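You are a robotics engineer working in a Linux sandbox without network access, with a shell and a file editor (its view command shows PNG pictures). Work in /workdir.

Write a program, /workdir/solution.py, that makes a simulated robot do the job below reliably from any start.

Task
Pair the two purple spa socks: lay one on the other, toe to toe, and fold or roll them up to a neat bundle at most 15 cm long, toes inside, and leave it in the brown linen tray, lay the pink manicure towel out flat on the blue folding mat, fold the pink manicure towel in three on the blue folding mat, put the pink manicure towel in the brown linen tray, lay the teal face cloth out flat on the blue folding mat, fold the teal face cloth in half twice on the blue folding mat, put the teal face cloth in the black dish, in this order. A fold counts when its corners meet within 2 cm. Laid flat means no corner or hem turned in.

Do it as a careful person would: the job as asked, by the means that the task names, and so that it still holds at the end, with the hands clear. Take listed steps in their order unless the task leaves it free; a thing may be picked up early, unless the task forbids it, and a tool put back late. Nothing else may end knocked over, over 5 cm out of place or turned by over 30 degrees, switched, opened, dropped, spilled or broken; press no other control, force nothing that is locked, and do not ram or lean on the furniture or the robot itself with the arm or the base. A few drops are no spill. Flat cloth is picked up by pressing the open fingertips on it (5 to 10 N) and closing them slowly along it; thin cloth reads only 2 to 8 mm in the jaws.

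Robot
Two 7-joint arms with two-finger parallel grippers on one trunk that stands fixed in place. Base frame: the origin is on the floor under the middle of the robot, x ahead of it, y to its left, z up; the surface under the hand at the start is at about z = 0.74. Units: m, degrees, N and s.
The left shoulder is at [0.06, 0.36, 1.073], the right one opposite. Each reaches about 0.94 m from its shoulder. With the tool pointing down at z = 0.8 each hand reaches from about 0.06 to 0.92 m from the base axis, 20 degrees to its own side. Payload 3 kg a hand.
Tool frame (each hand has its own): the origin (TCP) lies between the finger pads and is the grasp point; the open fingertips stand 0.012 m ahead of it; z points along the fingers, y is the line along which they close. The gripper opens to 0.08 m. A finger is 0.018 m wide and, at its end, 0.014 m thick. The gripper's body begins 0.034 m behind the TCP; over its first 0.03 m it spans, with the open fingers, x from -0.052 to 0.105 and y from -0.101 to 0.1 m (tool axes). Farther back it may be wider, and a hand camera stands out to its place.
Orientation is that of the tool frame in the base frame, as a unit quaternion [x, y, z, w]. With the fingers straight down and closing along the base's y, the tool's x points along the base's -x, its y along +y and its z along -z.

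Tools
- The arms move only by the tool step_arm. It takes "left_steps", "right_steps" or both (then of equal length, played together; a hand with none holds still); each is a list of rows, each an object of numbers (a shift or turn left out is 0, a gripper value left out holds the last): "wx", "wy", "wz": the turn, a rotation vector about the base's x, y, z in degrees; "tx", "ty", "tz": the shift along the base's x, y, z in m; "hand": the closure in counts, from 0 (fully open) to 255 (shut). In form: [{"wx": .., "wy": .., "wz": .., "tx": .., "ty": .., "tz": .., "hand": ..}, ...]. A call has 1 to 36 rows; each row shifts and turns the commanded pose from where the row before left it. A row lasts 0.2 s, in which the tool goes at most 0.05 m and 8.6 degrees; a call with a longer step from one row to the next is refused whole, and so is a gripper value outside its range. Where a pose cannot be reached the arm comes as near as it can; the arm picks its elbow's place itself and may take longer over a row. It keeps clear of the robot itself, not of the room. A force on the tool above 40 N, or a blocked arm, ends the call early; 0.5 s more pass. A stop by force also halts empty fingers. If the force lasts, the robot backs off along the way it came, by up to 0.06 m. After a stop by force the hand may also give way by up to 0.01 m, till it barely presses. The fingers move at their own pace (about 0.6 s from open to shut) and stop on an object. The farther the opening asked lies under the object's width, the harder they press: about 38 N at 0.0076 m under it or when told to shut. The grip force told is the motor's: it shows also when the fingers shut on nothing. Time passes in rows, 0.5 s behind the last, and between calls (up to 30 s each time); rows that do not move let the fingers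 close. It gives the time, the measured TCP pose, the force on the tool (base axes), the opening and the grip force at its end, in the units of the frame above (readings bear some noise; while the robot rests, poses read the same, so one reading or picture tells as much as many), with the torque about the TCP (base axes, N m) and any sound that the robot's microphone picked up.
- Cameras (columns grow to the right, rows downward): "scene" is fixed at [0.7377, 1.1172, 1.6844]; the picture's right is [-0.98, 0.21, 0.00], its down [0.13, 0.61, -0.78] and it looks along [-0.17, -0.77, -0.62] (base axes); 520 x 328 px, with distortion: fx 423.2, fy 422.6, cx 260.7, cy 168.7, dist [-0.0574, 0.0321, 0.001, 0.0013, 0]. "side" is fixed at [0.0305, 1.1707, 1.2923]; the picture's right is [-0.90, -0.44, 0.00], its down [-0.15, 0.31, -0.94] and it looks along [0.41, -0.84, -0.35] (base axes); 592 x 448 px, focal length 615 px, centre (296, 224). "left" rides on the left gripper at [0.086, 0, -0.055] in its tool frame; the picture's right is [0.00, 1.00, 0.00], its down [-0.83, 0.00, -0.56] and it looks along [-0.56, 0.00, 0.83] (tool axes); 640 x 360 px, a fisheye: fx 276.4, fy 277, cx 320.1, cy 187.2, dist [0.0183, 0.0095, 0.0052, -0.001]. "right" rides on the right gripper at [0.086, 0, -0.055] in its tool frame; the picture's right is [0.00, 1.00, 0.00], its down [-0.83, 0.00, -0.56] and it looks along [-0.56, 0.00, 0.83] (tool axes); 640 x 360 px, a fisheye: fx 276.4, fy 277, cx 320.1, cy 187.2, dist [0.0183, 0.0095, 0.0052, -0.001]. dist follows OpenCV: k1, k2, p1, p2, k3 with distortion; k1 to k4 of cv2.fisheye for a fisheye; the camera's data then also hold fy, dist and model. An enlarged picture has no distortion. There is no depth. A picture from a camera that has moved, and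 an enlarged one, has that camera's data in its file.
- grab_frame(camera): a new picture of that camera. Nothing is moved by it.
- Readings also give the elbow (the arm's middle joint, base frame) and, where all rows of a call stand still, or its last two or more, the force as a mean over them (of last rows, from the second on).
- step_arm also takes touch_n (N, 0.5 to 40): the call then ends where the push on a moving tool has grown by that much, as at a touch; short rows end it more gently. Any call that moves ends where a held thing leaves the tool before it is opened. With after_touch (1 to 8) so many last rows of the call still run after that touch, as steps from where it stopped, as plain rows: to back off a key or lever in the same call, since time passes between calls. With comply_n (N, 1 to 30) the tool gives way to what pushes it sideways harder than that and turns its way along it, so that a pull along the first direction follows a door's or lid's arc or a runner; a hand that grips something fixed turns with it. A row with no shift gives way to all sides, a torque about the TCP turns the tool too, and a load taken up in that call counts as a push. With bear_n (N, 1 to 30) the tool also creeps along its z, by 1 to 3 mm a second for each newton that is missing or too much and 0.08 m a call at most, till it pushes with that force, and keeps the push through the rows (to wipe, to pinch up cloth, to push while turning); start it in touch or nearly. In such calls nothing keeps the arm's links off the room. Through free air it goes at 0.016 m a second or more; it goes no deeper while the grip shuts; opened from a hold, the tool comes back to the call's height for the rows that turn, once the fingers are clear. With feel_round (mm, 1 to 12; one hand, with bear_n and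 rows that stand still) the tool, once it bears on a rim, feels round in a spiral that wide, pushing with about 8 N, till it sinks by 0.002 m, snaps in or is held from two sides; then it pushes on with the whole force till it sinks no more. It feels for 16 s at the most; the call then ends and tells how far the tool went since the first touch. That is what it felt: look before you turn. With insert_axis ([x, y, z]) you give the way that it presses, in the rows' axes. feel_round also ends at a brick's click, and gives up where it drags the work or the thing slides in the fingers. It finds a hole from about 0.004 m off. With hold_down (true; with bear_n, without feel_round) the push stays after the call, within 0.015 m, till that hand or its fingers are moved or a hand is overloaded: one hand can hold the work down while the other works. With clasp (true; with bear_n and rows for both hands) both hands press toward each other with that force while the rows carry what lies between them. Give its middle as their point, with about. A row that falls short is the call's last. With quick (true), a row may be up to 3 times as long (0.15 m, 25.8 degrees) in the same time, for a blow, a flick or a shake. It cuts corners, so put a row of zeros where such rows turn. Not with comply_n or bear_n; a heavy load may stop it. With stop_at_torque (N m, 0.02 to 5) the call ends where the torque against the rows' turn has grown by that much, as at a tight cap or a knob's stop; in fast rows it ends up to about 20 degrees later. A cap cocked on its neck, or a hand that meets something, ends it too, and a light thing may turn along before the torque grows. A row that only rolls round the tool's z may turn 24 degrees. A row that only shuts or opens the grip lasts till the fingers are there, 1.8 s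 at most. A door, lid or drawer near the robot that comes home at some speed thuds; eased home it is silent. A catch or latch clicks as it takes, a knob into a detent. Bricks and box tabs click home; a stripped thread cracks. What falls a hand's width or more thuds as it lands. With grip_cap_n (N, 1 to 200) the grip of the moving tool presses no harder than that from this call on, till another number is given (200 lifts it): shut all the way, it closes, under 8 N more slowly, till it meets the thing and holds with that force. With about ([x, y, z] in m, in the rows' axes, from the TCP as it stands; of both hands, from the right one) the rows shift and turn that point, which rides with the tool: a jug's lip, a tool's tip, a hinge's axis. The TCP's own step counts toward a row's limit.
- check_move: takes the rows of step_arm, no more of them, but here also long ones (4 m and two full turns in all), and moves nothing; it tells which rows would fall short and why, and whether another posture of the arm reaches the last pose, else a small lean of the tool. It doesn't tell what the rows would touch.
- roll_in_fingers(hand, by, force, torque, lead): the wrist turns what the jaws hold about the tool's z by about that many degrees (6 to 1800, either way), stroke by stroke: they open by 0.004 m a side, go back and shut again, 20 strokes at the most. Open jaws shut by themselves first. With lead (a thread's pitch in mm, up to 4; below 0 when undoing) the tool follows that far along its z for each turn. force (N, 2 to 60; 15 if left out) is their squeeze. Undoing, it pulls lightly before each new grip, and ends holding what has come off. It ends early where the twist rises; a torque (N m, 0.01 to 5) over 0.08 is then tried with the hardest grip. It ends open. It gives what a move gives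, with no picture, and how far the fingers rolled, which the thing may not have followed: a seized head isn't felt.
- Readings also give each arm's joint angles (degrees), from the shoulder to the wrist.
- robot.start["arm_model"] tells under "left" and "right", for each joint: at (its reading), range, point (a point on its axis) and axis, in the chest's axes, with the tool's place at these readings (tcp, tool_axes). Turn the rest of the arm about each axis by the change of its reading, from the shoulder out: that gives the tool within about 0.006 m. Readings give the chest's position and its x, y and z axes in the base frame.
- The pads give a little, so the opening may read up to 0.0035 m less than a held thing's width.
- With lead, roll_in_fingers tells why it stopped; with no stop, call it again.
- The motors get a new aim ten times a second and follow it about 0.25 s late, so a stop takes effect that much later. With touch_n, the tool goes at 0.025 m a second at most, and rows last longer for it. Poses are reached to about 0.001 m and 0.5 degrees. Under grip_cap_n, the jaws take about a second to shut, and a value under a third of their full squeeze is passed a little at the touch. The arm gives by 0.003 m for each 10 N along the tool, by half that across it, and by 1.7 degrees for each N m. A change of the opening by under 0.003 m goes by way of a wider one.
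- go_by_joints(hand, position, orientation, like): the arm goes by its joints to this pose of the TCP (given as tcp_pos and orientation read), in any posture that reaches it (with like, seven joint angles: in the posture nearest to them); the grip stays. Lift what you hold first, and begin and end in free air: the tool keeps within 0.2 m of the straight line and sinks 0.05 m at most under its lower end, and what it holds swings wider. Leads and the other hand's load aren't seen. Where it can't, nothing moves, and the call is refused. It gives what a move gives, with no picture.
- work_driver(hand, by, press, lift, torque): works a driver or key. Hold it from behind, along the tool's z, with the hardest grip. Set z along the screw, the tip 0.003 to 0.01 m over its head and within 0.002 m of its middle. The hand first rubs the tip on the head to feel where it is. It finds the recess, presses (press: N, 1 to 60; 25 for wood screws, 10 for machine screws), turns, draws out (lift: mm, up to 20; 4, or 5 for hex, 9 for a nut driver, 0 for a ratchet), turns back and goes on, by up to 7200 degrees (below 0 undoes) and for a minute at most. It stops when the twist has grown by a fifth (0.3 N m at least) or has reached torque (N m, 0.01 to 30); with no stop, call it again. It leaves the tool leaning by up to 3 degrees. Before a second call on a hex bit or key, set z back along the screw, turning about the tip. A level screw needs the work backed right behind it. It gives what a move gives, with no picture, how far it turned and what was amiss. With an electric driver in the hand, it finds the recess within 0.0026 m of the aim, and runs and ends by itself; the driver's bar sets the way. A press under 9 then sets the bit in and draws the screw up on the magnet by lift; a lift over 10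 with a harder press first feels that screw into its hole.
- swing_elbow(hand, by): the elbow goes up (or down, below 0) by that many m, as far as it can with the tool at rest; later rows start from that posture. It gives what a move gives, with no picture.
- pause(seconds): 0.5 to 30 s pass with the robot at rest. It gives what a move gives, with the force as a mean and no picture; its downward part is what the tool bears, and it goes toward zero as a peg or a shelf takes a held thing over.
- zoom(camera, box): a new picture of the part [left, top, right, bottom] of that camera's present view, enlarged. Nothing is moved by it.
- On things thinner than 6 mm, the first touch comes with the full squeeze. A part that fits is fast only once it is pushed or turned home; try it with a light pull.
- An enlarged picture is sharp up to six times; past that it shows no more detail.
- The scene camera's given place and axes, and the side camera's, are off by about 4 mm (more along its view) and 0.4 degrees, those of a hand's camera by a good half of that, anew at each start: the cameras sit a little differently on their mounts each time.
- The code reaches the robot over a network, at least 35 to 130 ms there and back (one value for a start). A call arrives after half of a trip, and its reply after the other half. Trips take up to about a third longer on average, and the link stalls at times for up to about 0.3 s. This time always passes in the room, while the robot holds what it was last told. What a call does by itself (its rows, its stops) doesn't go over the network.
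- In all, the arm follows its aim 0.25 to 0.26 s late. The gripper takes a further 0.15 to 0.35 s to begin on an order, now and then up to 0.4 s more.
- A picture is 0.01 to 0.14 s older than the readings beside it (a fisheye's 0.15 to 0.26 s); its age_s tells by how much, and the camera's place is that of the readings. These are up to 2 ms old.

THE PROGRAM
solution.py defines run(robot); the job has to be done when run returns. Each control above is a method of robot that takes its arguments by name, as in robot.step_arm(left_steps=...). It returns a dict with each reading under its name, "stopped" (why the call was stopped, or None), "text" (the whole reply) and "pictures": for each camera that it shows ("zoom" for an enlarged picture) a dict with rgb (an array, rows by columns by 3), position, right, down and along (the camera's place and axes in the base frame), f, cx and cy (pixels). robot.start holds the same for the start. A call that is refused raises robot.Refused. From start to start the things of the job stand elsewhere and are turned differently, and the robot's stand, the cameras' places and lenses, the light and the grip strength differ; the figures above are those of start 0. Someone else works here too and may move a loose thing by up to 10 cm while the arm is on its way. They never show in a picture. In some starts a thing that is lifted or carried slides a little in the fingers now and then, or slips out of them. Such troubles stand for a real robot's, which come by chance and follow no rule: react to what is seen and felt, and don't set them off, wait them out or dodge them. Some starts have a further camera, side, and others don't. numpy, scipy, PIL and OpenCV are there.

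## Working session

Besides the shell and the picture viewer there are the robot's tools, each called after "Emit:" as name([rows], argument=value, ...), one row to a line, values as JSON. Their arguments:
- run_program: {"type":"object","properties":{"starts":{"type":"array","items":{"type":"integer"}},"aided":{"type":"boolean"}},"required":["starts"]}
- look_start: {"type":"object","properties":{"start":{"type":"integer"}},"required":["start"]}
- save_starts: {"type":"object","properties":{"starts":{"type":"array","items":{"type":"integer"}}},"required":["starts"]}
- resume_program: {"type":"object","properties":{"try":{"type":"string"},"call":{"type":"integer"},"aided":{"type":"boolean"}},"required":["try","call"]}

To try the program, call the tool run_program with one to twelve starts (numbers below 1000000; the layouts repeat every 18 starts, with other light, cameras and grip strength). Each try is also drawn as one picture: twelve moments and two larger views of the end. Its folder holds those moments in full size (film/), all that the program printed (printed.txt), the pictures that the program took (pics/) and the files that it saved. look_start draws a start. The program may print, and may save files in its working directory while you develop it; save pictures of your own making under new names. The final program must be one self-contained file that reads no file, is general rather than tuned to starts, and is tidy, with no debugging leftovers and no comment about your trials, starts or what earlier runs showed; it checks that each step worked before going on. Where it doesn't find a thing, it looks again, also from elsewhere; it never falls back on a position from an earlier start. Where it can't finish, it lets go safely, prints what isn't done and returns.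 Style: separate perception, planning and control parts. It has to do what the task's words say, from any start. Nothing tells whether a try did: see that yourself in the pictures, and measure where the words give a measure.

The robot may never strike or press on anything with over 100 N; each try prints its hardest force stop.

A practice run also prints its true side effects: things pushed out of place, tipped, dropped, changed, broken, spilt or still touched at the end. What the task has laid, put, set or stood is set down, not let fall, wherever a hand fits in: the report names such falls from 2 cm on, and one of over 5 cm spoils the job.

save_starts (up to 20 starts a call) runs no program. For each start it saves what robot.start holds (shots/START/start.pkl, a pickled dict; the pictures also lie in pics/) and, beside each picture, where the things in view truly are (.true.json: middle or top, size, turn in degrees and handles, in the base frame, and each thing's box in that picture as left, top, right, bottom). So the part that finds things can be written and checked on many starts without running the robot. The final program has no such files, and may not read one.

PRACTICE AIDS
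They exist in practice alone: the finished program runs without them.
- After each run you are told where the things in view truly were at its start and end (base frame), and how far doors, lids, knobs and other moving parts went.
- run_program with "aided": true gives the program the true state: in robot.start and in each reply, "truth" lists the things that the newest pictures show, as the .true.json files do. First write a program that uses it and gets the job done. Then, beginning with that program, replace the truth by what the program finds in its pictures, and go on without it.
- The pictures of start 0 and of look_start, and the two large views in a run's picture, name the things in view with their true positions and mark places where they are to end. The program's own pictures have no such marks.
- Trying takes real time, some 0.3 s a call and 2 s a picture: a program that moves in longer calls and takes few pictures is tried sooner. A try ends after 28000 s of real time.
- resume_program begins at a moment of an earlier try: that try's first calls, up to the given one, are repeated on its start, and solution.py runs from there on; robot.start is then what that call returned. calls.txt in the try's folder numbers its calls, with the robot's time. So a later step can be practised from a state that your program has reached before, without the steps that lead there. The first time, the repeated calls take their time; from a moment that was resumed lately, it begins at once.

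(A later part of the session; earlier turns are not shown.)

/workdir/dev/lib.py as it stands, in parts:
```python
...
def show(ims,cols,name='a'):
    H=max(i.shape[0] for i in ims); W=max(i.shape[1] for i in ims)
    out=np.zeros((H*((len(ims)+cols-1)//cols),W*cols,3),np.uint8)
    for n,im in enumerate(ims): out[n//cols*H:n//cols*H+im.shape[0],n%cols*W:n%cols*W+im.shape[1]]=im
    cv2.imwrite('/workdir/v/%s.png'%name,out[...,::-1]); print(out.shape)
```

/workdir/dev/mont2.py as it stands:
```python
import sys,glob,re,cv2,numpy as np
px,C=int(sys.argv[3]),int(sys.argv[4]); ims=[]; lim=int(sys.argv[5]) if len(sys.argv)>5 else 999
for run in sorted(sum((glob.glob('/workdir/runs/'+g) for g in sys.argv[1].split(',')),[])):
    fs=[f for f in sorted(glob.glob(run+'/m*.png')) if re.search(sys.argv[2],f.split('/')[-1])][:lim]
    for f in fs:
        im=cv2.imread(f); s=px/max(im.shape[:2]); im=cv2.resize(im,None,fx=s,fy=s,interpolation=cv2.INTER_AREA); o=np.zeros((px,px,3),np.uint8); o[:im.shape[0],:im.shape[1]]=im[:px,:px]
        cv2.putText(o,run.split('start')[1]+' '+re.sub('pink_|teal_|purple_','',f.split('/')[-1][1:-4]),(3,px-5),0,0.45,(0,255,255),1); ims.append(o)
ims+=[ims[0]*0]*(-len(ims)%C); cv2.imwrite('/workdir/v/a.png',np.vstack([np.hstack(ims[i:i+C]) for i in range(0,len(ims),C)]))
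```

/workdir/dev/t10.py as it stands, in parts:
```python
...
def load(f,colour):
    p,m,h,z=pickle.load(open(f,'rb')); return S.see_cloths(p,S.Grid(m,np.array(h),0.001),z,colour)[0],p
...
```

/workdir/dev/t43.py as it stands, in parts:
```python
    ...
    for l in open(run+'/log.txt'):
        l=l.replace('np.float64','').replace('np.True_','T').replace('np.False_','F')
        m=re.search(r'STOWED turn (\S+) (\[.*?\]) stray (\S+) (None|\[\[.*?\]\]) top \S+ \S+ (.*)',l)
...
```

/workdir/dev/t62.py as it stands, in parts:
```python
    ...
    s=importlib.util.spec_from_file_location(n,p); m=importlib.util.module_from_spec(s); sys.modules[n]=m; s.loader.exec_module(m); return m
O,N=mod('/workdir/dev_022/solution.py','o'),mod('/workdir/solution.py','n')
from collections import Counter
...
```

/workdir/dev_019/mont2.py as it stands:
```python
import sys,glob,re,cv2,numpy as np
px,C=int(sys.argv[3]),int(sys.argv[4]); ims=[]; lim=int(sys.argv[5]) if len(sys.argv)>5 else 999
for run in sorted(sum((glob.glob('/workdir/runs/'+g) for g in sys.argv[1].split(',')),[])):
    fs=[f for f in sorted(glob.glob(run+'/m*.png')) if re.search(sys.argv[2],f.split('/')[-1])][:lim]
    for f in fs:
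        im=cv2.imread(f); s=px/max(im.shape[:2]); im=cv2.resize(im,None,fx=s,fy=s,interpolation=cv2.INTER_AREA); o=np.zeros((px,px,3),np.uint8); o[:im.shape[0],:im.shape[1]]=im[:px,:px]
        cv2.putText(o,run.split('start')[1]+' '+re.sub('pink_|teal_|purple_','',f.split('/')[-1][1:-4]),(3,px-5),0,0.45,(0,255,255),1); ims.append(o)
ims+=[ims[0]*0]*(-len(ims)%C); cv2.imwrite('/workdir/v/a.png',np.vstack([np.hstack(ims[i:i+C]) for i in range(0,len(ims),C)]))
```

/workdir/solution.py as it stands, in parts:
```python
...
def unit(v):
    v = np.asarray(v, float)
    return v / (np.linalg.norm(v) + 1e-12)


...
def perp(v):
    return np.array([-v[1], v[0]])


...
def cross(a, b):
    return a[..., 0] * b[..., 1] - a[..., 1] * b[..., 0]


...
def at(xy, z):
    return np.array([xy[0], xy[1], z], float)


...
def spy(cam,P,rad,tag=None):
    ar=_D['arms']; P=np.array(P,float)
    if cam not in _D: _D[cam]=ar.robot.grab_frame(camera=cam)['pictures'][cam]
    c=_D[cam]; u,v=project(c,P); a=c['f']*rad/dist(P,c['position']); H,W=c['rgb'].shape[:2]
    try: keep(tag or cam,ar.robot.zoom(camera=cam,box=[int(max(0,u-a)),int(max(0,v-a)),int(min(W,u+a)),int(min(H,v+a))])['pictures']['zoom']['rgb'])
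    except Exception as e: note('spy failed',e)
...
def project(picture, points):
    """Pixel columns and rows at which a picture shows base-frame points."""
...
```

```bash
cd /workdir; cp dev_022/solution.py /tmp/clean022.py; mkdir -p dev_024; cp dev/p*.py dev_024/; for d in runs/024_*; do echo $d $(grep -hE "SLIP|PAIRED|BUNDLED|Unfinished:" $d/log.txt | sed 's/solution.//' | tr '\n' ' '); done; python3 dev/mont2.py 024_start99,024_start97,024_start96,024_start92,024_start94,024_start98 'purple' 180 10
```

```text
runs/024_start100 [41|132s] SLIP (1, 3) [247|988s] PAIRED [287|1228s] BUNDLED True
runs/024_start101 [53|235s] SLIP (2, 3) [89|415s] PAIRED [129|702s] BUNDLED True
runs/024_start90 [56|227s] SLIP (2, 2) [338|1434s] PAIRED [385|1841s] BUNDLED True
runs/024_start91 [32|112s] SLIP (1, 3) [345|1455s] PAIRED [389|1801s] BUNDLED True
runs/024_start92 [61|255s] SLIP (2, 3) pair=socks.pair_up(); note('PAIRED'); note('BUNDLED',socks.fold_toes_in(pair) and socks.fold_up(pair.leg)) <run_path>.Unfinished: the socks could not be laid on one another
runs/024_start93 [35|110s] SLIP (1, 1) [451|1871s] PAIRED pair=socks.pair_up(); note('PAIRED'); note('BUNDLED',socks.fold_toes_in(pair) and socks.fold_up(pair.leg)) <run_path>.Unfinished: sock cap <run_path>.Unfinished: time cap
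runs/024_start94 [52|205s] SLIP (2, 1) pair=socks.pair_up(); note('PAIRED'); note('BUNDLED',socks.fold_toes_in(pair) and socks.fold_up(pair.leg)) <run_path>.Unfinished: the socks could not be laid on one another
runs/024_start95 [31|102s] SLIP (1, 2) [116|454s] PAIRED [158|741s] BUNDLED True
runs/024_start96 [34|109s] SLIP (1, 2) pair=socks.pair_up(); note('PAIRED'); note('BUNDLED',socks.fold_toes_in(pair) and socks.fold_up(pair.leg)) <run_path>.Unfinished: the socks could not be laid on one another
runs/024_start97 [92|351s] SLIP (2, 1) pair=socks.pair_up(); note('PAIRED'); note('BUNDLED',socks.fold_toes_in(pair) and socks.fold_up(pair.leg)) <run_path>.Unfinished: sock cap <run_path>.Unfinished: time cap
runs/024_start98 [57|252s] SLIP (2, 2) [70|278s] PAIRED [95|365s] BUNDLED False
runs/024_start99 [69|293s] PAIRED [111|570s] BUNDLED True
```

View /workdir/v/a.png

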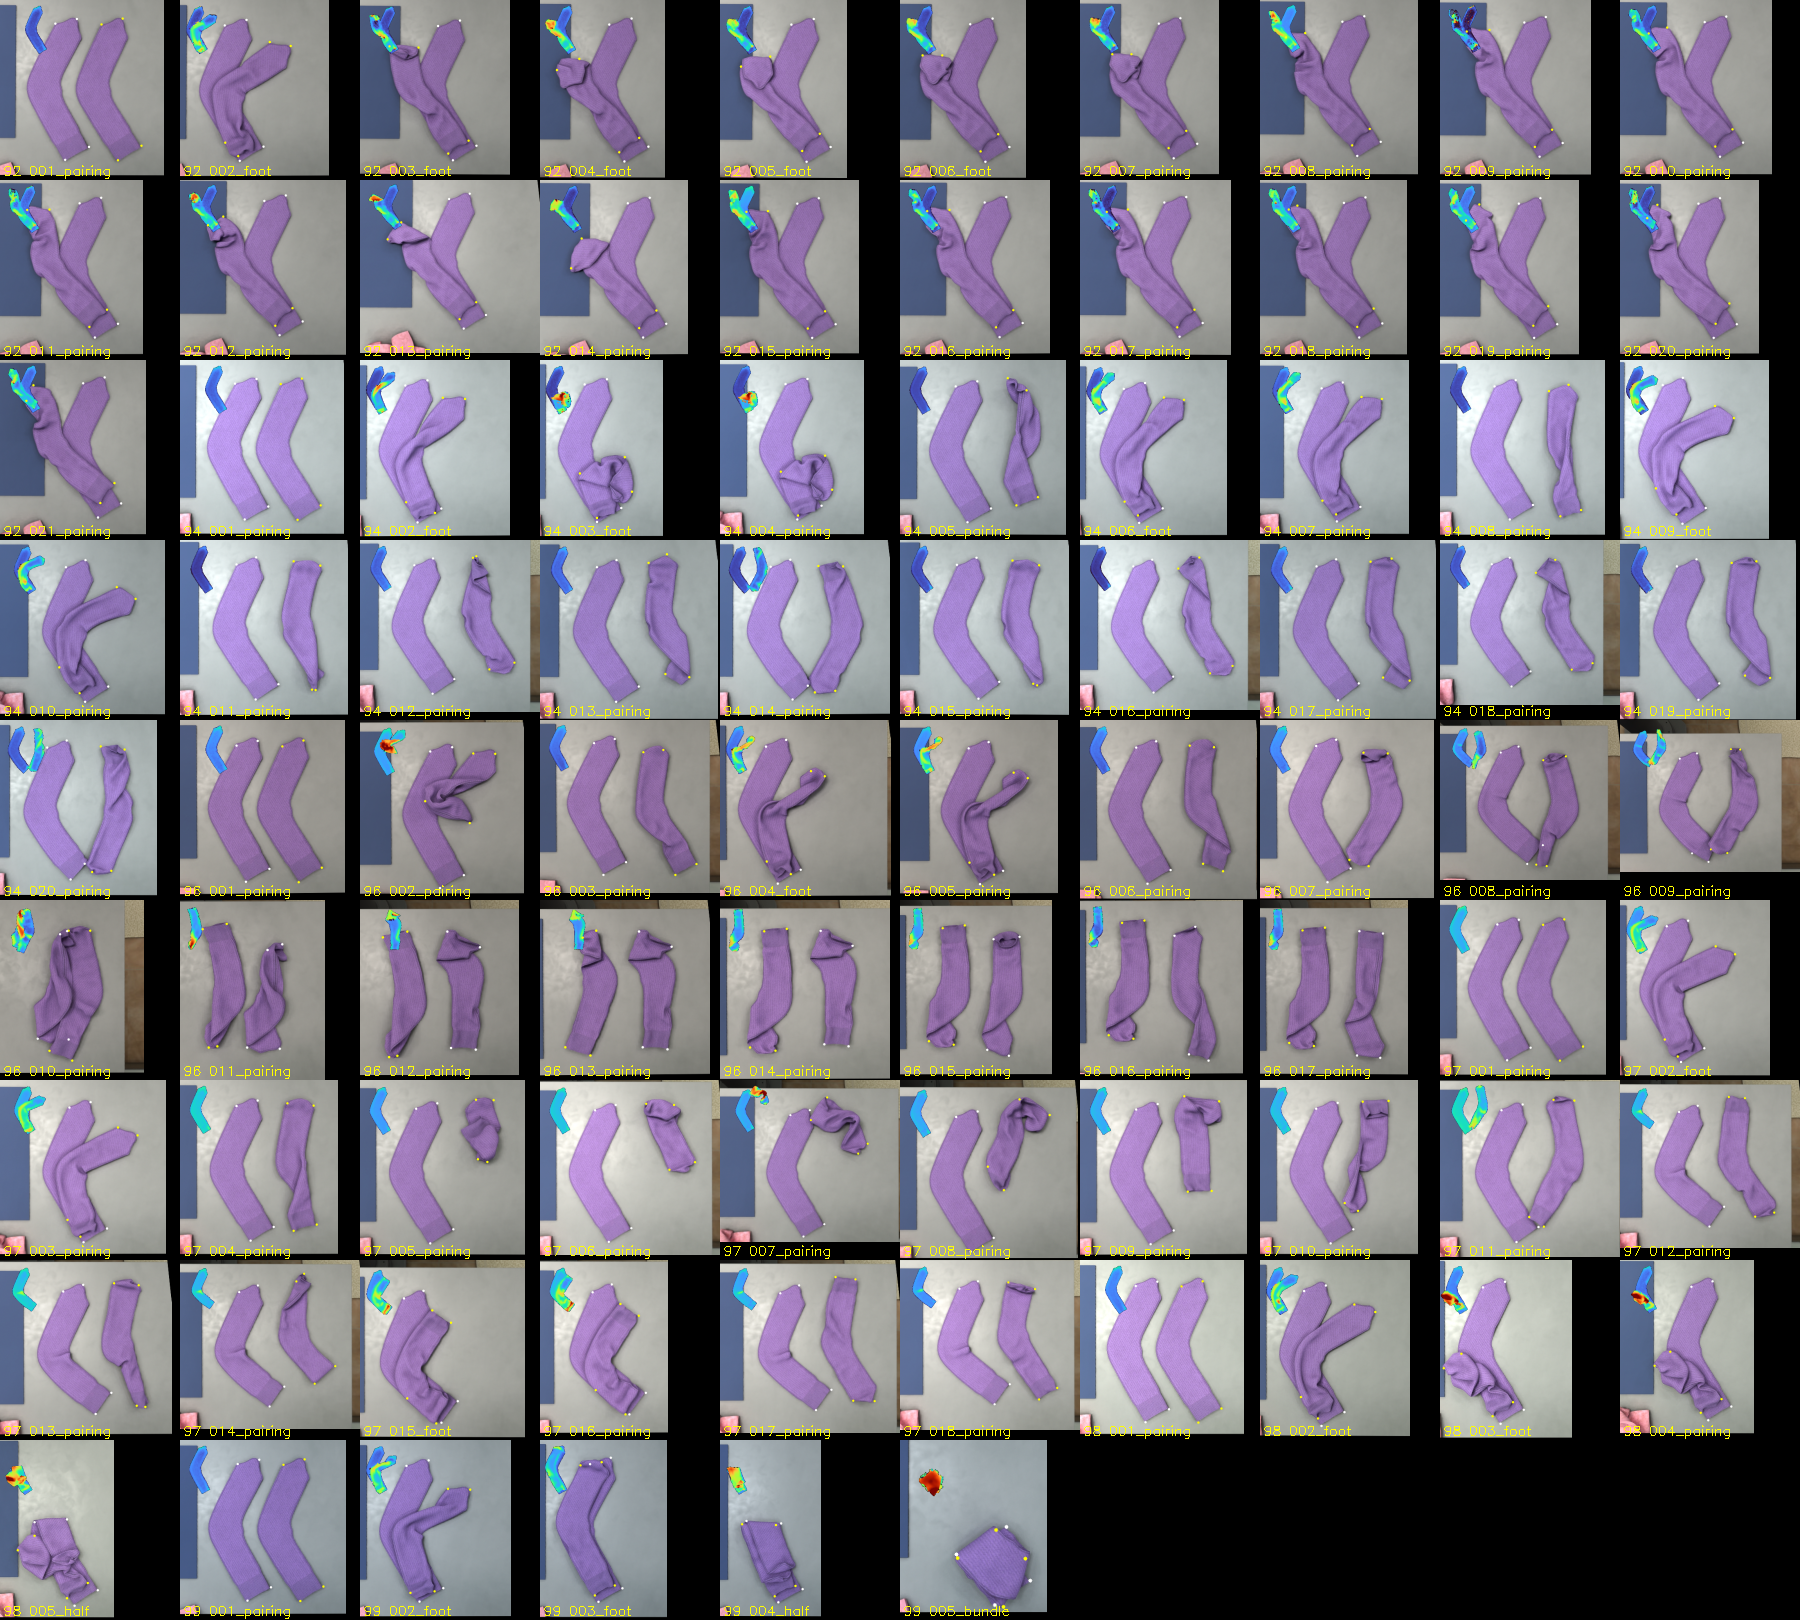

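```bash
cd /workdir; grep -hE "loose" runs/024_*/log.txt | sed 's/np.float64//; s/array//' | cut -c1-130 | head -50; echo; grep -vE "TRUE|dump|pic " runs/024_start92/log.txt | sed -n 3,42p | cut -c1-170; python3 dev/mont2.py 024_start90,024_start91,024_start93,024_start95,024_start100,024_start101 'purple' 160 11
```

```text
[105|383s] loose 0.0094255 (([0.425 , 0.5072]), (0.11325339941083991)) toe False [0.0817 0.0977] False
[163|629s] loose 0.009764499999999999 (([0.439 , 0.5196]), (0.13089477305938843)) toe False [0.0995 0.1198] False
[222|869s] loose 0.0083495 (([0.416 , 0.5067]), (0.10461377639354857)) toe True [0.065  0.0954] False
[39|150s] loose 0.0098245 (([0.4044, 0.4657]), (0.10448050130361285)) toe True [0.0557 0.1151] False
[64|259s] loose 0.0058175 (([0.375 , 0.1896]), (0.07805646401938508)) toe True [ 0.0713 -0.1284] False
[41|148s] loose 0.009288 (([0.4497, 0.4598]), (0.0974252322511748)) toe True [0.0493 0.1028] False
[65|242s] loose 0.0063535 (([0.6745, 0.216 ]), (0.0852909203576917)) toe False [ 0.2209 -0.1226] False
[122|494s] loose 0.0089015 (([0.4661, 0.4628]), (0.10780021637249011)) toe False [0.0741 0.0933] False
[95|346s] loose 0.006405999999999999 (([0.4075, 0.4332]), (0.07978475487573752)) toe False [0.0681 0.0689] False
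[149|591s] loose 0.009563 (([0.4406, 0.4707]), (0.1247872313302771)) toe False [0.0894 0.1166] False
[207|822s] loose 0.010047 (([0.4376, 0.4778]), (0.12988025705028947)) toe False [0.092  0.1182] False
[264|1055s] loose 0.008817499999999999 (([0.4296, 0.4665]), (0.11638577220769887)) toe False [0.0833 0.1045] False
[320|1275s] loose 0.008204 (([0.4001, 0.4673]), (0.10542906085686661)) toe True [0.0623 0.1037] False
[46|156s] loose 0.010147 (([0.4684, 0.5112]), (0.10867885768582895)) toe True [0.0677 0.1125] False
[72|276s] loose 0.0064655 (([0.4172, 0.2289]), (0.08888235175335908)) toe True [ 0.0621 -0.1411] False
[92|352s] loose 0.0045965 (([0.4645, 0.2247]), (0.07370286591153555)) toe True [ 0.098 -0.147] False
[109|426s] loose 0.0055895 (([0.4501, 0.2329]), (0.07152489592648442)) toe True [ 0.0925 -0.1381] False
[169|615s] loose 0.0074765 (([0.4203, 0.3465]), (0.09954805338943916)) toe False [0.0726 0.0721] False
[236|877s] loose 0.0074445 (([0.414, 0.349]), (0.0981950699650856)) toe False [0.0801 0.0729] False
[299|1123s] loose 0.0078605 (([0.4221, 0.3501]), (0.10107992148969014)) toe False [0.0748 0.0909] False
[360|1364s] loose 0.0082825 (([0.4241, 0.3509]), (0.10212009138490333)) toe False [0.0707 0.098 ] False
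[422|1678s] loose 0.0085375 (([0.4193, 0.3575]), (0.1049156107990226)) toe True [0.0647 0.1023] False
[38|142s] loose 0.009124 (([0.3985, 0.456 ]), (0.0935324737480526)) toe True [0.0445 0.0955] False
[61|221s] loose 0.0058744999999999995 (([0.5079, 0.416 ]), (0.07207736810386402)) toe False [0.1922 0.0135] False
[169|665s] loose 0.009769 (([0.4334, 0.4727]), (0.12447260452542636)) toe False [0.0959 0.1205] False
[93|326s] loose 0.008664 (([0.4114, 0.4609]), (0.10016973415025691)) toe True [0.0704 0.1067] False
[96|344s] loose 0.006228999999999999 (([0.3966, 0.4563]), (0.09684609864785251)) toe False [0.079  0.0942] False
[45|162s] loose 0.009851 (([0.4795, 0.5096]), (0.11579223084317951)) toe False [0.085  0.1229] False
[406|1745s] loose 0.0049169999999999995 (([0.4448, 0.4629]), (0.058667344199354425)) toe False [0.0689 0.0579] False
[45|184s] loose 0.0107315 (([0.4159, 0.5173]), (0.11672781370951052)) toe True [0.0718 0.1233] False
[65|266s] loose 0.0026985 (([0.5213, 0.2523]), (0.046933452737768576)) toe False [ 0.2124 -0.1486] False
[42|155s] loose 0.0081335 (([0.4225, 0.4593]), (0.11092638016752733)) toe True [0.0738 0.109 ] False

[24|40s] socks [(0.0285, 0.7442), (0.0284, 0.745)] 2
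[32|68s] pinch {'left': (0.7544, 0.0033, 22.7, 6.0)}
[46|156s] loose 0.010147 (array([0.4684, 0.5112]), np.float64(0.10867885768582895)) toe True [0.0677 0.1125] False
[54|192s] pinch {'left': (0.7544, 0.0039, 21.3, 4.6)}
[61|255s] SLIP (2, 3)
[68|267s] cut off
[72|276s] loose 0.0064655 (array([0.4172, 0.2289]), np.float64(0.08888235175335908)) toe True [ 0.0621 -0.1411] False
[80|307s] stopped: stopped in row 5 (left hand): the force on the tool passed its limit at 40 N (the readings are from after the stop); the commanded
[82|315s] pinch {'left': (0.7571, 0.0044, 25.8, 3.9)}
[84|336s] stopped: stopped in row 8 (left hand): the held thing left the tool; the commanded pose is now the measured one
[92|352s] loose 0.0045965 (array([0.4645, 0.2247]), np.float64(0.07370286591153555)) toe True [ 0.098 -0.147] False
[100|395s] pinch {'left': (0.7582, 0.0084, 19.2, 14.0)}
[101|410s] stopped: stopped in row 5 (left hand): the held thing left the tool; the commanded pose is now the measured one
[109|426s] loose 0.0055895 (array([0.4501, 0.2329]), np.float64(0.07152489592648442)) toe True [ 0.0925 -0.1381] False
[118|468s] pinch {'left': (0.7588, 0.0057, 25.9, 1.7)}
[120|488s] stopped: stopped in row 6 (left hand): the held thing left the tool; the commanded pose is now the measured one
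[133|518s] socks [(0.037, 0.7481)] 0
[133|518s] trail out left [0.489  0.2623] 7.0 8 [0.3815 0.5165]
[145|568s] pinch {'left': (0.7589, 0.0067, 19.0, 0.7)}
[146|591s] stopped: stopped in row 5 (left hand): the held thing left the tool; the commanded pose is now the measured one
[156|612s] socks [(0.0397, 0.7516)] 0
[156|612s] trail out left [0.4316 0.25  ] 7.0 -26 [0.3815 0.5165]
[168|657s] pinch {'left': (0.758, 0.0039, 25.8, 9.3)}
[169|675s] stopped: stopped in row 6 (left hand): the held thing left the tool; the commanded pose is now the measured one
[179|695s] socks [(0.0411, 0.745)] 0
[179|695s] trail out left [0.418 0.245] 7.0 -30 [0.3815 0.5165]
[193|744s] pinch {'left': (0.7572, 0.0052, 4.1, 5.9)}
[195|757s] stopped: stopped in row 5 (left hand): the held thing left the tool; the commanded pose is now the measured one
[204|777s] socks [(0.0412, 0.748)] 0
[204|777s] trail out left [0.4199 0.2484] 7.0 -25 [0.3815 0.5165]
[214|816s] pinch {'left': (0.757, 0.0034, 25.1, 15.6)}
[216|831s] stopped: stopped in row 6 (left hand): the held thing left the tool; the commanded pose is now the measured one
[225|851s] socks [(0.0412, 0.7494)] 0
[225|851s] trail out left [0.4141 0.2552] 7.0 -20 [0.3815 0.5165]
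[235|886s] pinch {'left': (0.7578, 0.0031, 21.9, 3.1)}
[237|906s] stopped: stopped in row 6 (left hand): the held thing left the tool; the commanded pose is now the measured one
[247|927s] socks [(0.0393, 0.7485)] 0
[247|927s] trail out left [0.4536 0.255 ] 7.0 -19 [0.3815 0.5165]
[261|989s] pinch {'left': (0.7572, 0.007, 7.9, 5.8)}
[262|1003s] stopped: stopped in row 4 (left hand): the held thing left the tool; the commanded pose is now the measured one
```

View /workdir/v/a.png

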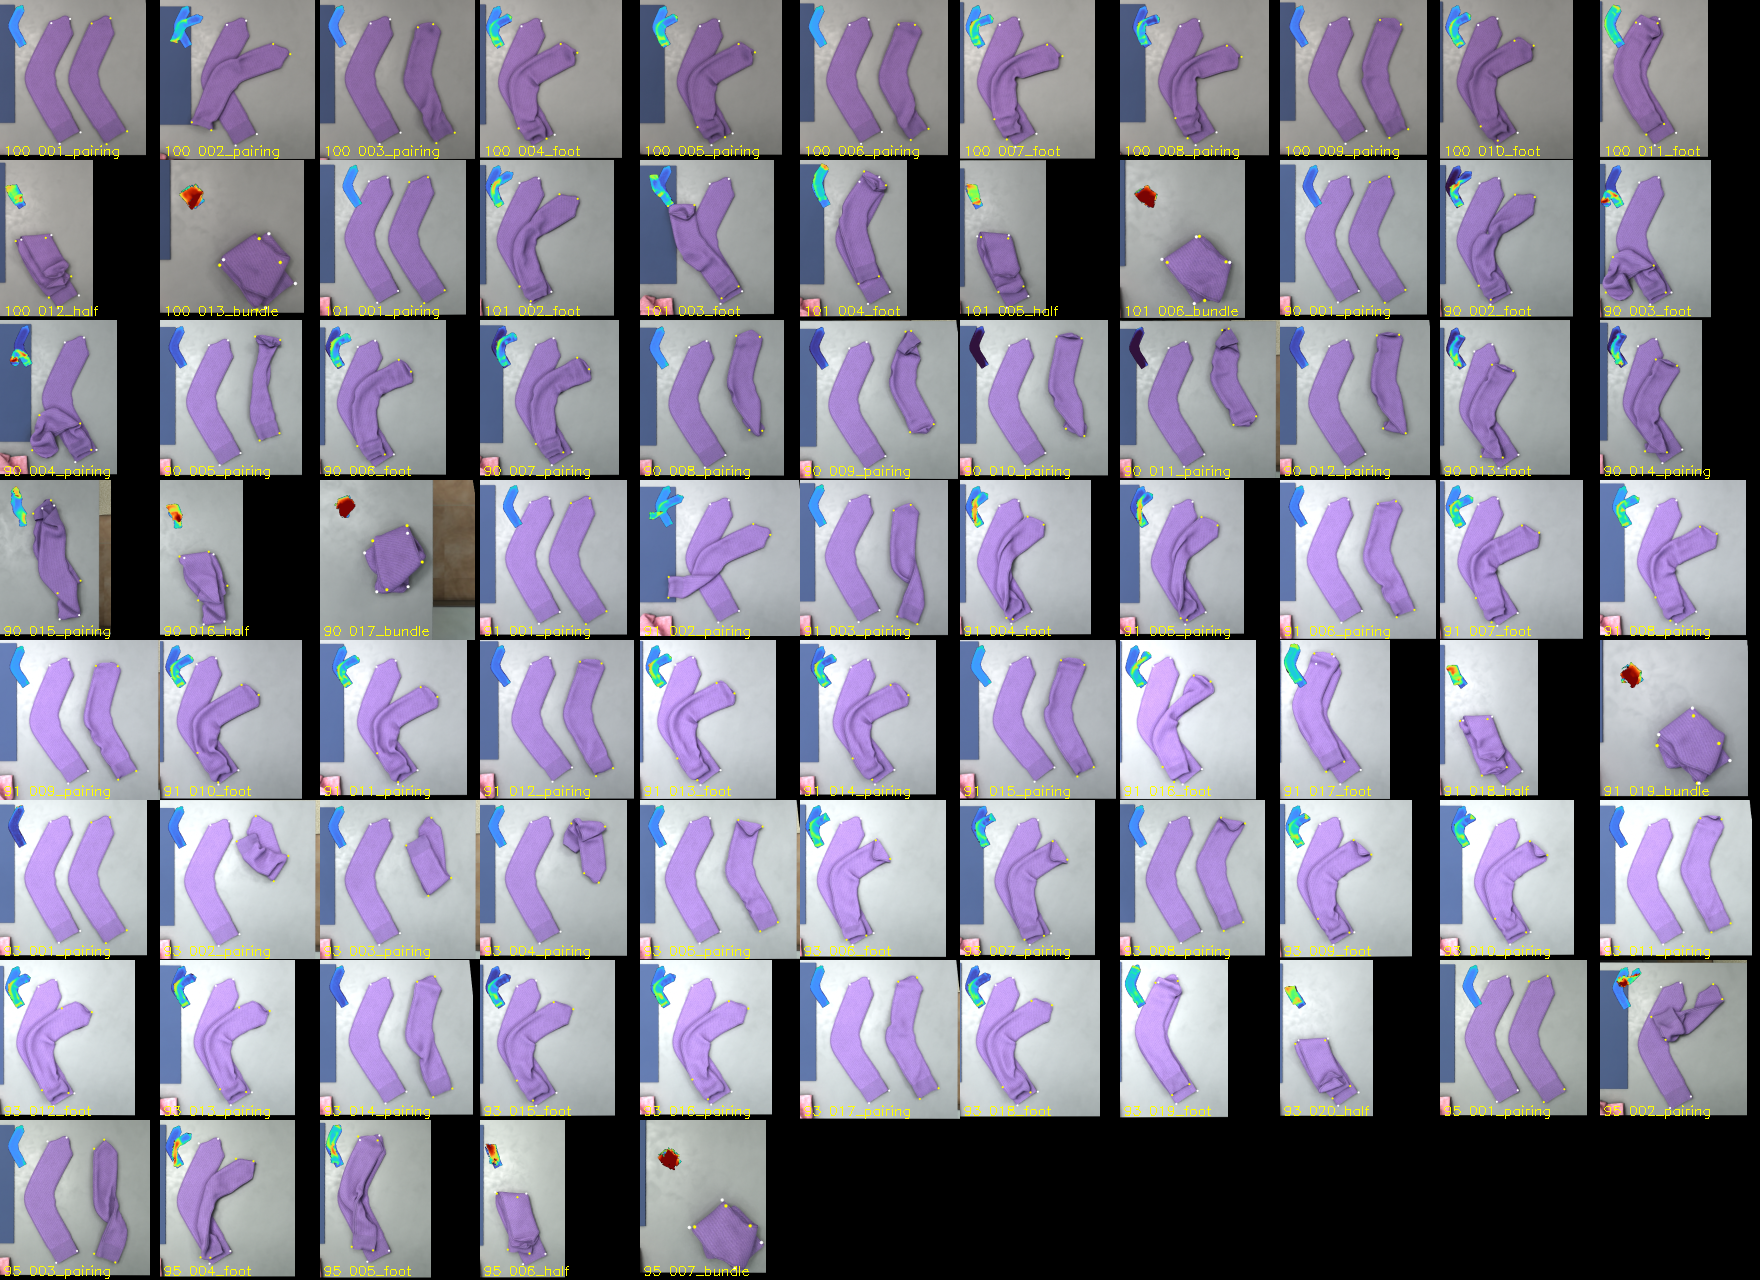

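```bash
cd /workdir; cat > dev/t63.py <<'E'
import sys,glob,pickle,re; sys.path.insert(0,'/workdir/dev_022')
from solution import *
which=sys.argv[1]; lo,hi=int(sys.argv[2]),int(sys.argv[3]); cases=[]
for run in sorted(glob.glob('/workdir/runs/024_*')):
    for l in open(run+'/log.txt'):
        m=re.search(r'CYCLE (\d+)',l)
        if m: cyc=m.group(1)
        m=re.search(r'INSPECT (\w+) spread ([\d.]+)',l)
        if m and m.group(1)==which: cases.append([run.split('start')[1]+'.'+cyc,float(m.group(2)),{}])
        m=re.search(r'SIDE (\w+)_along(\w) (\d+)',l)
        if m and m.group(1)==which: cases[-1][2][m.group(2)]=run+'/d%03d_side.pkl'%int(m.group(3))
print(len(cases)); ims=[]; K=5; W,H=60*K,44*K
for name,sp,fs in cases[lo:hi]:
    for ax in 'XY':
        im=np.zeros((H,W,3),np.uint8)
        if ax in fs:
            with open(fs[ax],'rb') as h: p,c,u,_=pickle.load(h)
            P=at(c,0.756); right=at(perp(u),0); d=unit(P-p['position']); down=unit(np.cross(d,right))
            r,q=np.indices((H,W)); pts=P+right*((q-W/2)/K/1000)[...,None]+down*((r-H/2)/K/1000)[...,None]
            a,b=project(p,pts); im=cv2.remap(p['rgb'],a.astype(np.float32),b.astype(np.float32),cv2.INTER_CUBIC)
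            im=np.clip(im.astype(np.float32)*235/np.percentile(im,99.5),0,255); im=np.clip(im+1.0*(im-cv2.GaussianBlur(im,(0,0),6)),0,255).astype(np.uint8)
            for k in range(-25,26,5): cv2.line(im,(W//2+k*K,0),(W//2+k*K,14 if k%10==0 else 7),(255,255,0),1); cv2.line(im,(W//2+k*K,H),(W//2+k*K,H-(14 if k%10==0 else 7)),(255,0,0) if k==0 else (255,255,0),1)
        cv2.putText(im,'%s %s %d'%(name,ax,sp*1000),(3,30),0,0.5,(255,255,255),1); im[:,-2:]=255*(ax=='Y'); ims.append(im)
C=6; ims+=[ims[0]*0]*(-len(ims)%C); cv2.imwrite('/workdir/v/%s.png'%sys.argv[4],np.vstack([np.hstack(ims[i:i+C]) for i in range(0,len(ims),C)])[...,::-1])
E
python3 dev/t63.py mat 0 18 a; python3 dev/t63.py dish 0 18 b; for d in runs/024_*; do echo $d; grep -hE "FLAP|INSPECT|CYCLE" $d/log.txt | sed -E 's/^\[[^]]*\] //; s/ ends.*//; s/misfit.*//' | tr '\n' '|' | sed 's/CYCLE/\n  C/g; s/FLAP/F/g; s/INSPECT //g; s/\.0\b//g; s/spread //g'; echo; done
```

```text
32
31
runs/024_start100

  C 0|F 0 [[-2, -0], [-6, -0]] gap 0.0129 |F 1 [[-2, 1], [-4, 1]] gap 0.0102 |mat 0.0127 turn 0|dish 0.0240 turn 9|
  C 1|F 0 [[-3, -1], [-9, -1]] gap 0.0156 |F 0 [[-0, -2], [-2, -2]] gap 0.0124 |F 1 [[-3, -4], [-2, -4]] gap 0.0122 |mat 0.0144 turn 0|dish 0.0218 turn 10|
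  C 2|F 0 [[-7, 0], [-4, 0]] gap 0.0133 |F 1 [[1, -5], [2, -5]] gap 0.0109 |mat 0.0132 turn 0|dish 0.0191 turn 4|
  C 3|F 0 [[-21, 2], [-42, 2]] gap 0.0459 |F 0 [[-8, 1], [-10, 1]] gap 0.0162 |F 0 [[-3, 1], [-7, 1]] gap 0.0143 |F 0 [[-1, -1], [-5, -1]] gap 0.0126 |mat None|
runs/024_start101

  C 0|F 0 [[-2, -3], [0, -3]] gap 0.0136 |F 1 [[-0, 5], [1, 5]] gap 0.0102 |mat 0.0054 turn 0|dish 0.0050 turn 0|
  C 1|F 0 [[-6, -2], [-6, -2]] gap 0.0147 |F 1 [[-4, -3], [-3, -3]] gap 0.0127 |mat 0.0145 turn 0|dish 0.0096 turn 3|
  C 2|F 0 [[4, 5], [-5, 5]] gap 0.0170 |F 0 [[4, 1], [-4, 1]] gap 0.0125 |F 1 [[1, -5], [6, -5]] gap 0.0104 |mat 0.0082 turn 0|dish 0.0162 turn 0|
runs/024_start90

  C 0|F 0 [[-7, 1], [-3, 1]] gap 0.0141 |F 1 [[5, -5], [5, -5]] gap 0.0146 |mat 0.0039 turn 0|dish 0.0032 turn 56|
  C 1|F 0 [[-8, -4], [-2, -4]] gap 0.0175 |F 0 [[19, 0], [-2, 0]] gap 0.0231 |
runs/024_start91

  C 0|F 0 [[1, -0], [-5, -0]] gap 0.0124 |F 1 [[-6, -2], [-2, -2]] gap 0.0148 |mat 0.0152 turn 0|dish 0.0289 turn 47|
  C 1|F 0 [[20, 1], [3, 1]] gap 0.0249 |
  C 2|F 0 [[-3, -2], [-14, -2]] gap 0.0203 |F 0 [[0, -0], [-9, -0]] gap 0.0149 |F 0 [[1, -2], [-8, -2]] gap 0.0153 |F 0 [[2, -3], [-3, -3]] gap 0.0143 |F 1 [[-0, -5], [4, -5]] gap 0.0104 |mat 0.0103 turn 0|dish 0.0194 turn 42|
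runs/024_start92

  C 0|F 0 [[-0, -1], [-4, -1]] gap 0.0122 |F 1 [[5, 2], [1, 2]] gap 0.0134 |mat 0.0031 turn 0|dish 0.0044 turn 1|
  C 1|F 0 [[-3, -1], [-6, -1]] gap 0.0137 |F 1 [[1, -5], [-11, -5]] gap 0.0135 |mat 0.0054 turn 0|dish 0.0115 turn 3|
runs/024_start93

  C 0|F 0 [[-7, -0], [-5, -0]] gap 0.0140 |F 0 [[-2, -1], [-2, -1]] gap 0.0116 |F 1 [[-3, -1], [4, -1]] gap 0.0110 |mat 0.0110 turn 0|dish 0.0169 turn 0|
  C 1|F 0 [[-6, -1], [-13, -1]] gap 0.0187 |F 0 [[-2, -2], [-2, -2]] gap 0.0123 |F 1 [[-0, 1], [2, 1]] gap 0.0084 |mat 0.0051 turn 0|dish 0.0271 turn 6|
  C 2|F 0 [[-9, 0], [-6, 0]] gap 0.0149 |F 0 [[-4, -2], [-3, -2]] gap 0.0134 |F 1 [[-3, -1], [9, -1]] gap 0.0111 |mat 0.0184 turn 0|
runs/024_start94

  C 0|F 0 [[-6, -1], [-9, -1]] gap 0.0153 |F 0 [[2, 0], [-3, 0]] gap 0.0113 |F 1 [[-3, -5], [3, -5]] gap 0.0126 |mat 0.0116 turn 0|dish 0.0127 turn 17|
  C 1|F 0 [[3, -2], [-3, -2]] gap 0.0127 |F 1 [[1, 5], [-10, 5]] gap 0.0131 |mat 0.0063 turn 0|dish 0.0141 turn 17|
  C 2|F 0 [[-6, -4], [-2, -4]] gap 0.0162 |F 0 [[2, -0], [-2, -0]] gap 0.0113 |F 1 [[-7, -6], [0, -6]] gap 0.0161 |mat 0.0183 turn 0|dish 0.0152 turn 20|
runs/024_start95

  C 0|F 0 [[-7, -3], [23, -3]] gap 0.0284 |
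  C 1|F 0 [[2, 2], [1, 2]] gap 0.0123 |F 1 [[4, -1], [21, -1]] gap 0.0234 |mat 0.0038 turn 0|dish 0.0055 turn -27|
  C 2|F 0 [[10, -2], [5, -2]] gap 0.0166 |F 1 [[-4, 8], [0, 8]] gap 0.0149 |mat 0.0135 turn 0|dish 0.0089 turn -17|
  C 3|F 0 [[1, -3], [1, -3]] gap 0.0134 |F 1 [[-14, 1], [-10, 1]] gap 0.0216 |mat 0.0223 turn 0|dish 0.0205 turn -21|
runs/024_start96

  C 0|F 0 [[2, 4], [4, 4]] gap 0.0148 |F 1 [[9, -3], [17, -3]] gap 0.0192 |mat 0.0056 turn 0|dish 0.0110 turn 28|
  C 1|F 0 [[0, -1], [-5, -1]] gap 0.0132 |F 1 [[-3, -3], [8, -3]] gap 0.0116 |mat 0.0115 turn 0|dish 0.0105 turn 34|
runs/024_start97

  C 0|F 0 [[-9, -1], [-5, -1]] gap 0.0153 |F 0 [[-2, 1], [-2, 1]] gap 0.0119 |F 1 [[2, -6], [6, -6]] gap 0.0125 |mat 0.0077 turn 0|dish 0.0204 turn -19|
  C 1|F 0 [[-4, -0], [-8, -0]] gap 0.0145 |F 0 [[-0, 1], [-5, 1]] gap 0.0126 |F 1 [[-9, -1], [10, -1]] gap 0.0176 |mat 0.0177 turn 0|dish 0.0221 turn -15|
  C 2|F 0 [[0, -2], [-11, -2]] gap 0.0178 |F 0 [[2, -3], [-2, -3]] gap 0.0132 |
runs/024_start98

  C 0|F 0 [[4, 3], [-3, 3]] gap 0.0137 |F 1 None gap -1.0000 |F 1 [[10, 0], [17, 0]] gap 0.0188 |mat 0.0047 turn 0|dish 0.0094 turn 7|
  C 1|F 0 [[-8, 1], [-12, 1]] gap 0.0173 |F 0 [[0, 0], [-8, 0]] gap 0.0144 |F 0 [[0, -0], [-3, -0]] gap 0.0112 |F 1 [[-4, 1], [8, 1]] gap 0.0125 |mat 0.0145 turn 0|dish 0.0485 turn 10|
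  C 2|F 0 [[8, -2], [-12, -2]] gap 0.0191 |F 0 [[8, -2], [-3, -2]] gap 0.0156 |F 1 [[3, 10], [-1, 10]] gap 0.0160 |mat 0.0100 turn 0|dish 0.0155 turn 23|
  C 3|F 0 [[0, 4], [-10, 4]] gap 0.0185 |F 0 [[-0, 1], [-1, 1]] gap 0.0111 |F 1 [[-8, -3], [12, -3]] gap 0.0163 |mat 0.0158 turn 0|dish 0.0187 turn 15|
  C 4|F 0 [[-0, -1], [-10, -1]] gap 0.0162 |F 0 [[1, -2], [-4, -2]] gap 0.0137 |F 1 [[5, 3], [-10, 3]] gap 0.0140 |mat 0.0062 turn 0|dish 0.0199 turn 14|
runs/024_start99

  C 0|F 0 [[1, 4], [-8, 4]] gap 0.0174 |F 0 [[-0, -1], [-2, -1]] gap 0.0119 |F 1 [[-0, -1], [5, -1]] gap 0.0085 |mat 0.0037 turn 0|dish 0.0046 turn 6|
  C 1|F 0 [[-8, -2], [-7, -2]] gap 0.0161 |F 0 [[-6, -1], [-4, -1]] gap 0.0139 |F 1 [[0, -6], [-5, -6]] gap 0.0111 |mat 0.0076 turn 0|dish 0.0138 turn 17|
  C 2|F 0 [[-8, -0], [-6, -0]] gap 0.0147 |F 0 [[1, 1], [-5, 1]] gap 0.0126 |F 1 [[5, -3], [9, -3]] gap 0.0139 |mat 0.0045 turn 0|dish 0.0119 turn 12|
```

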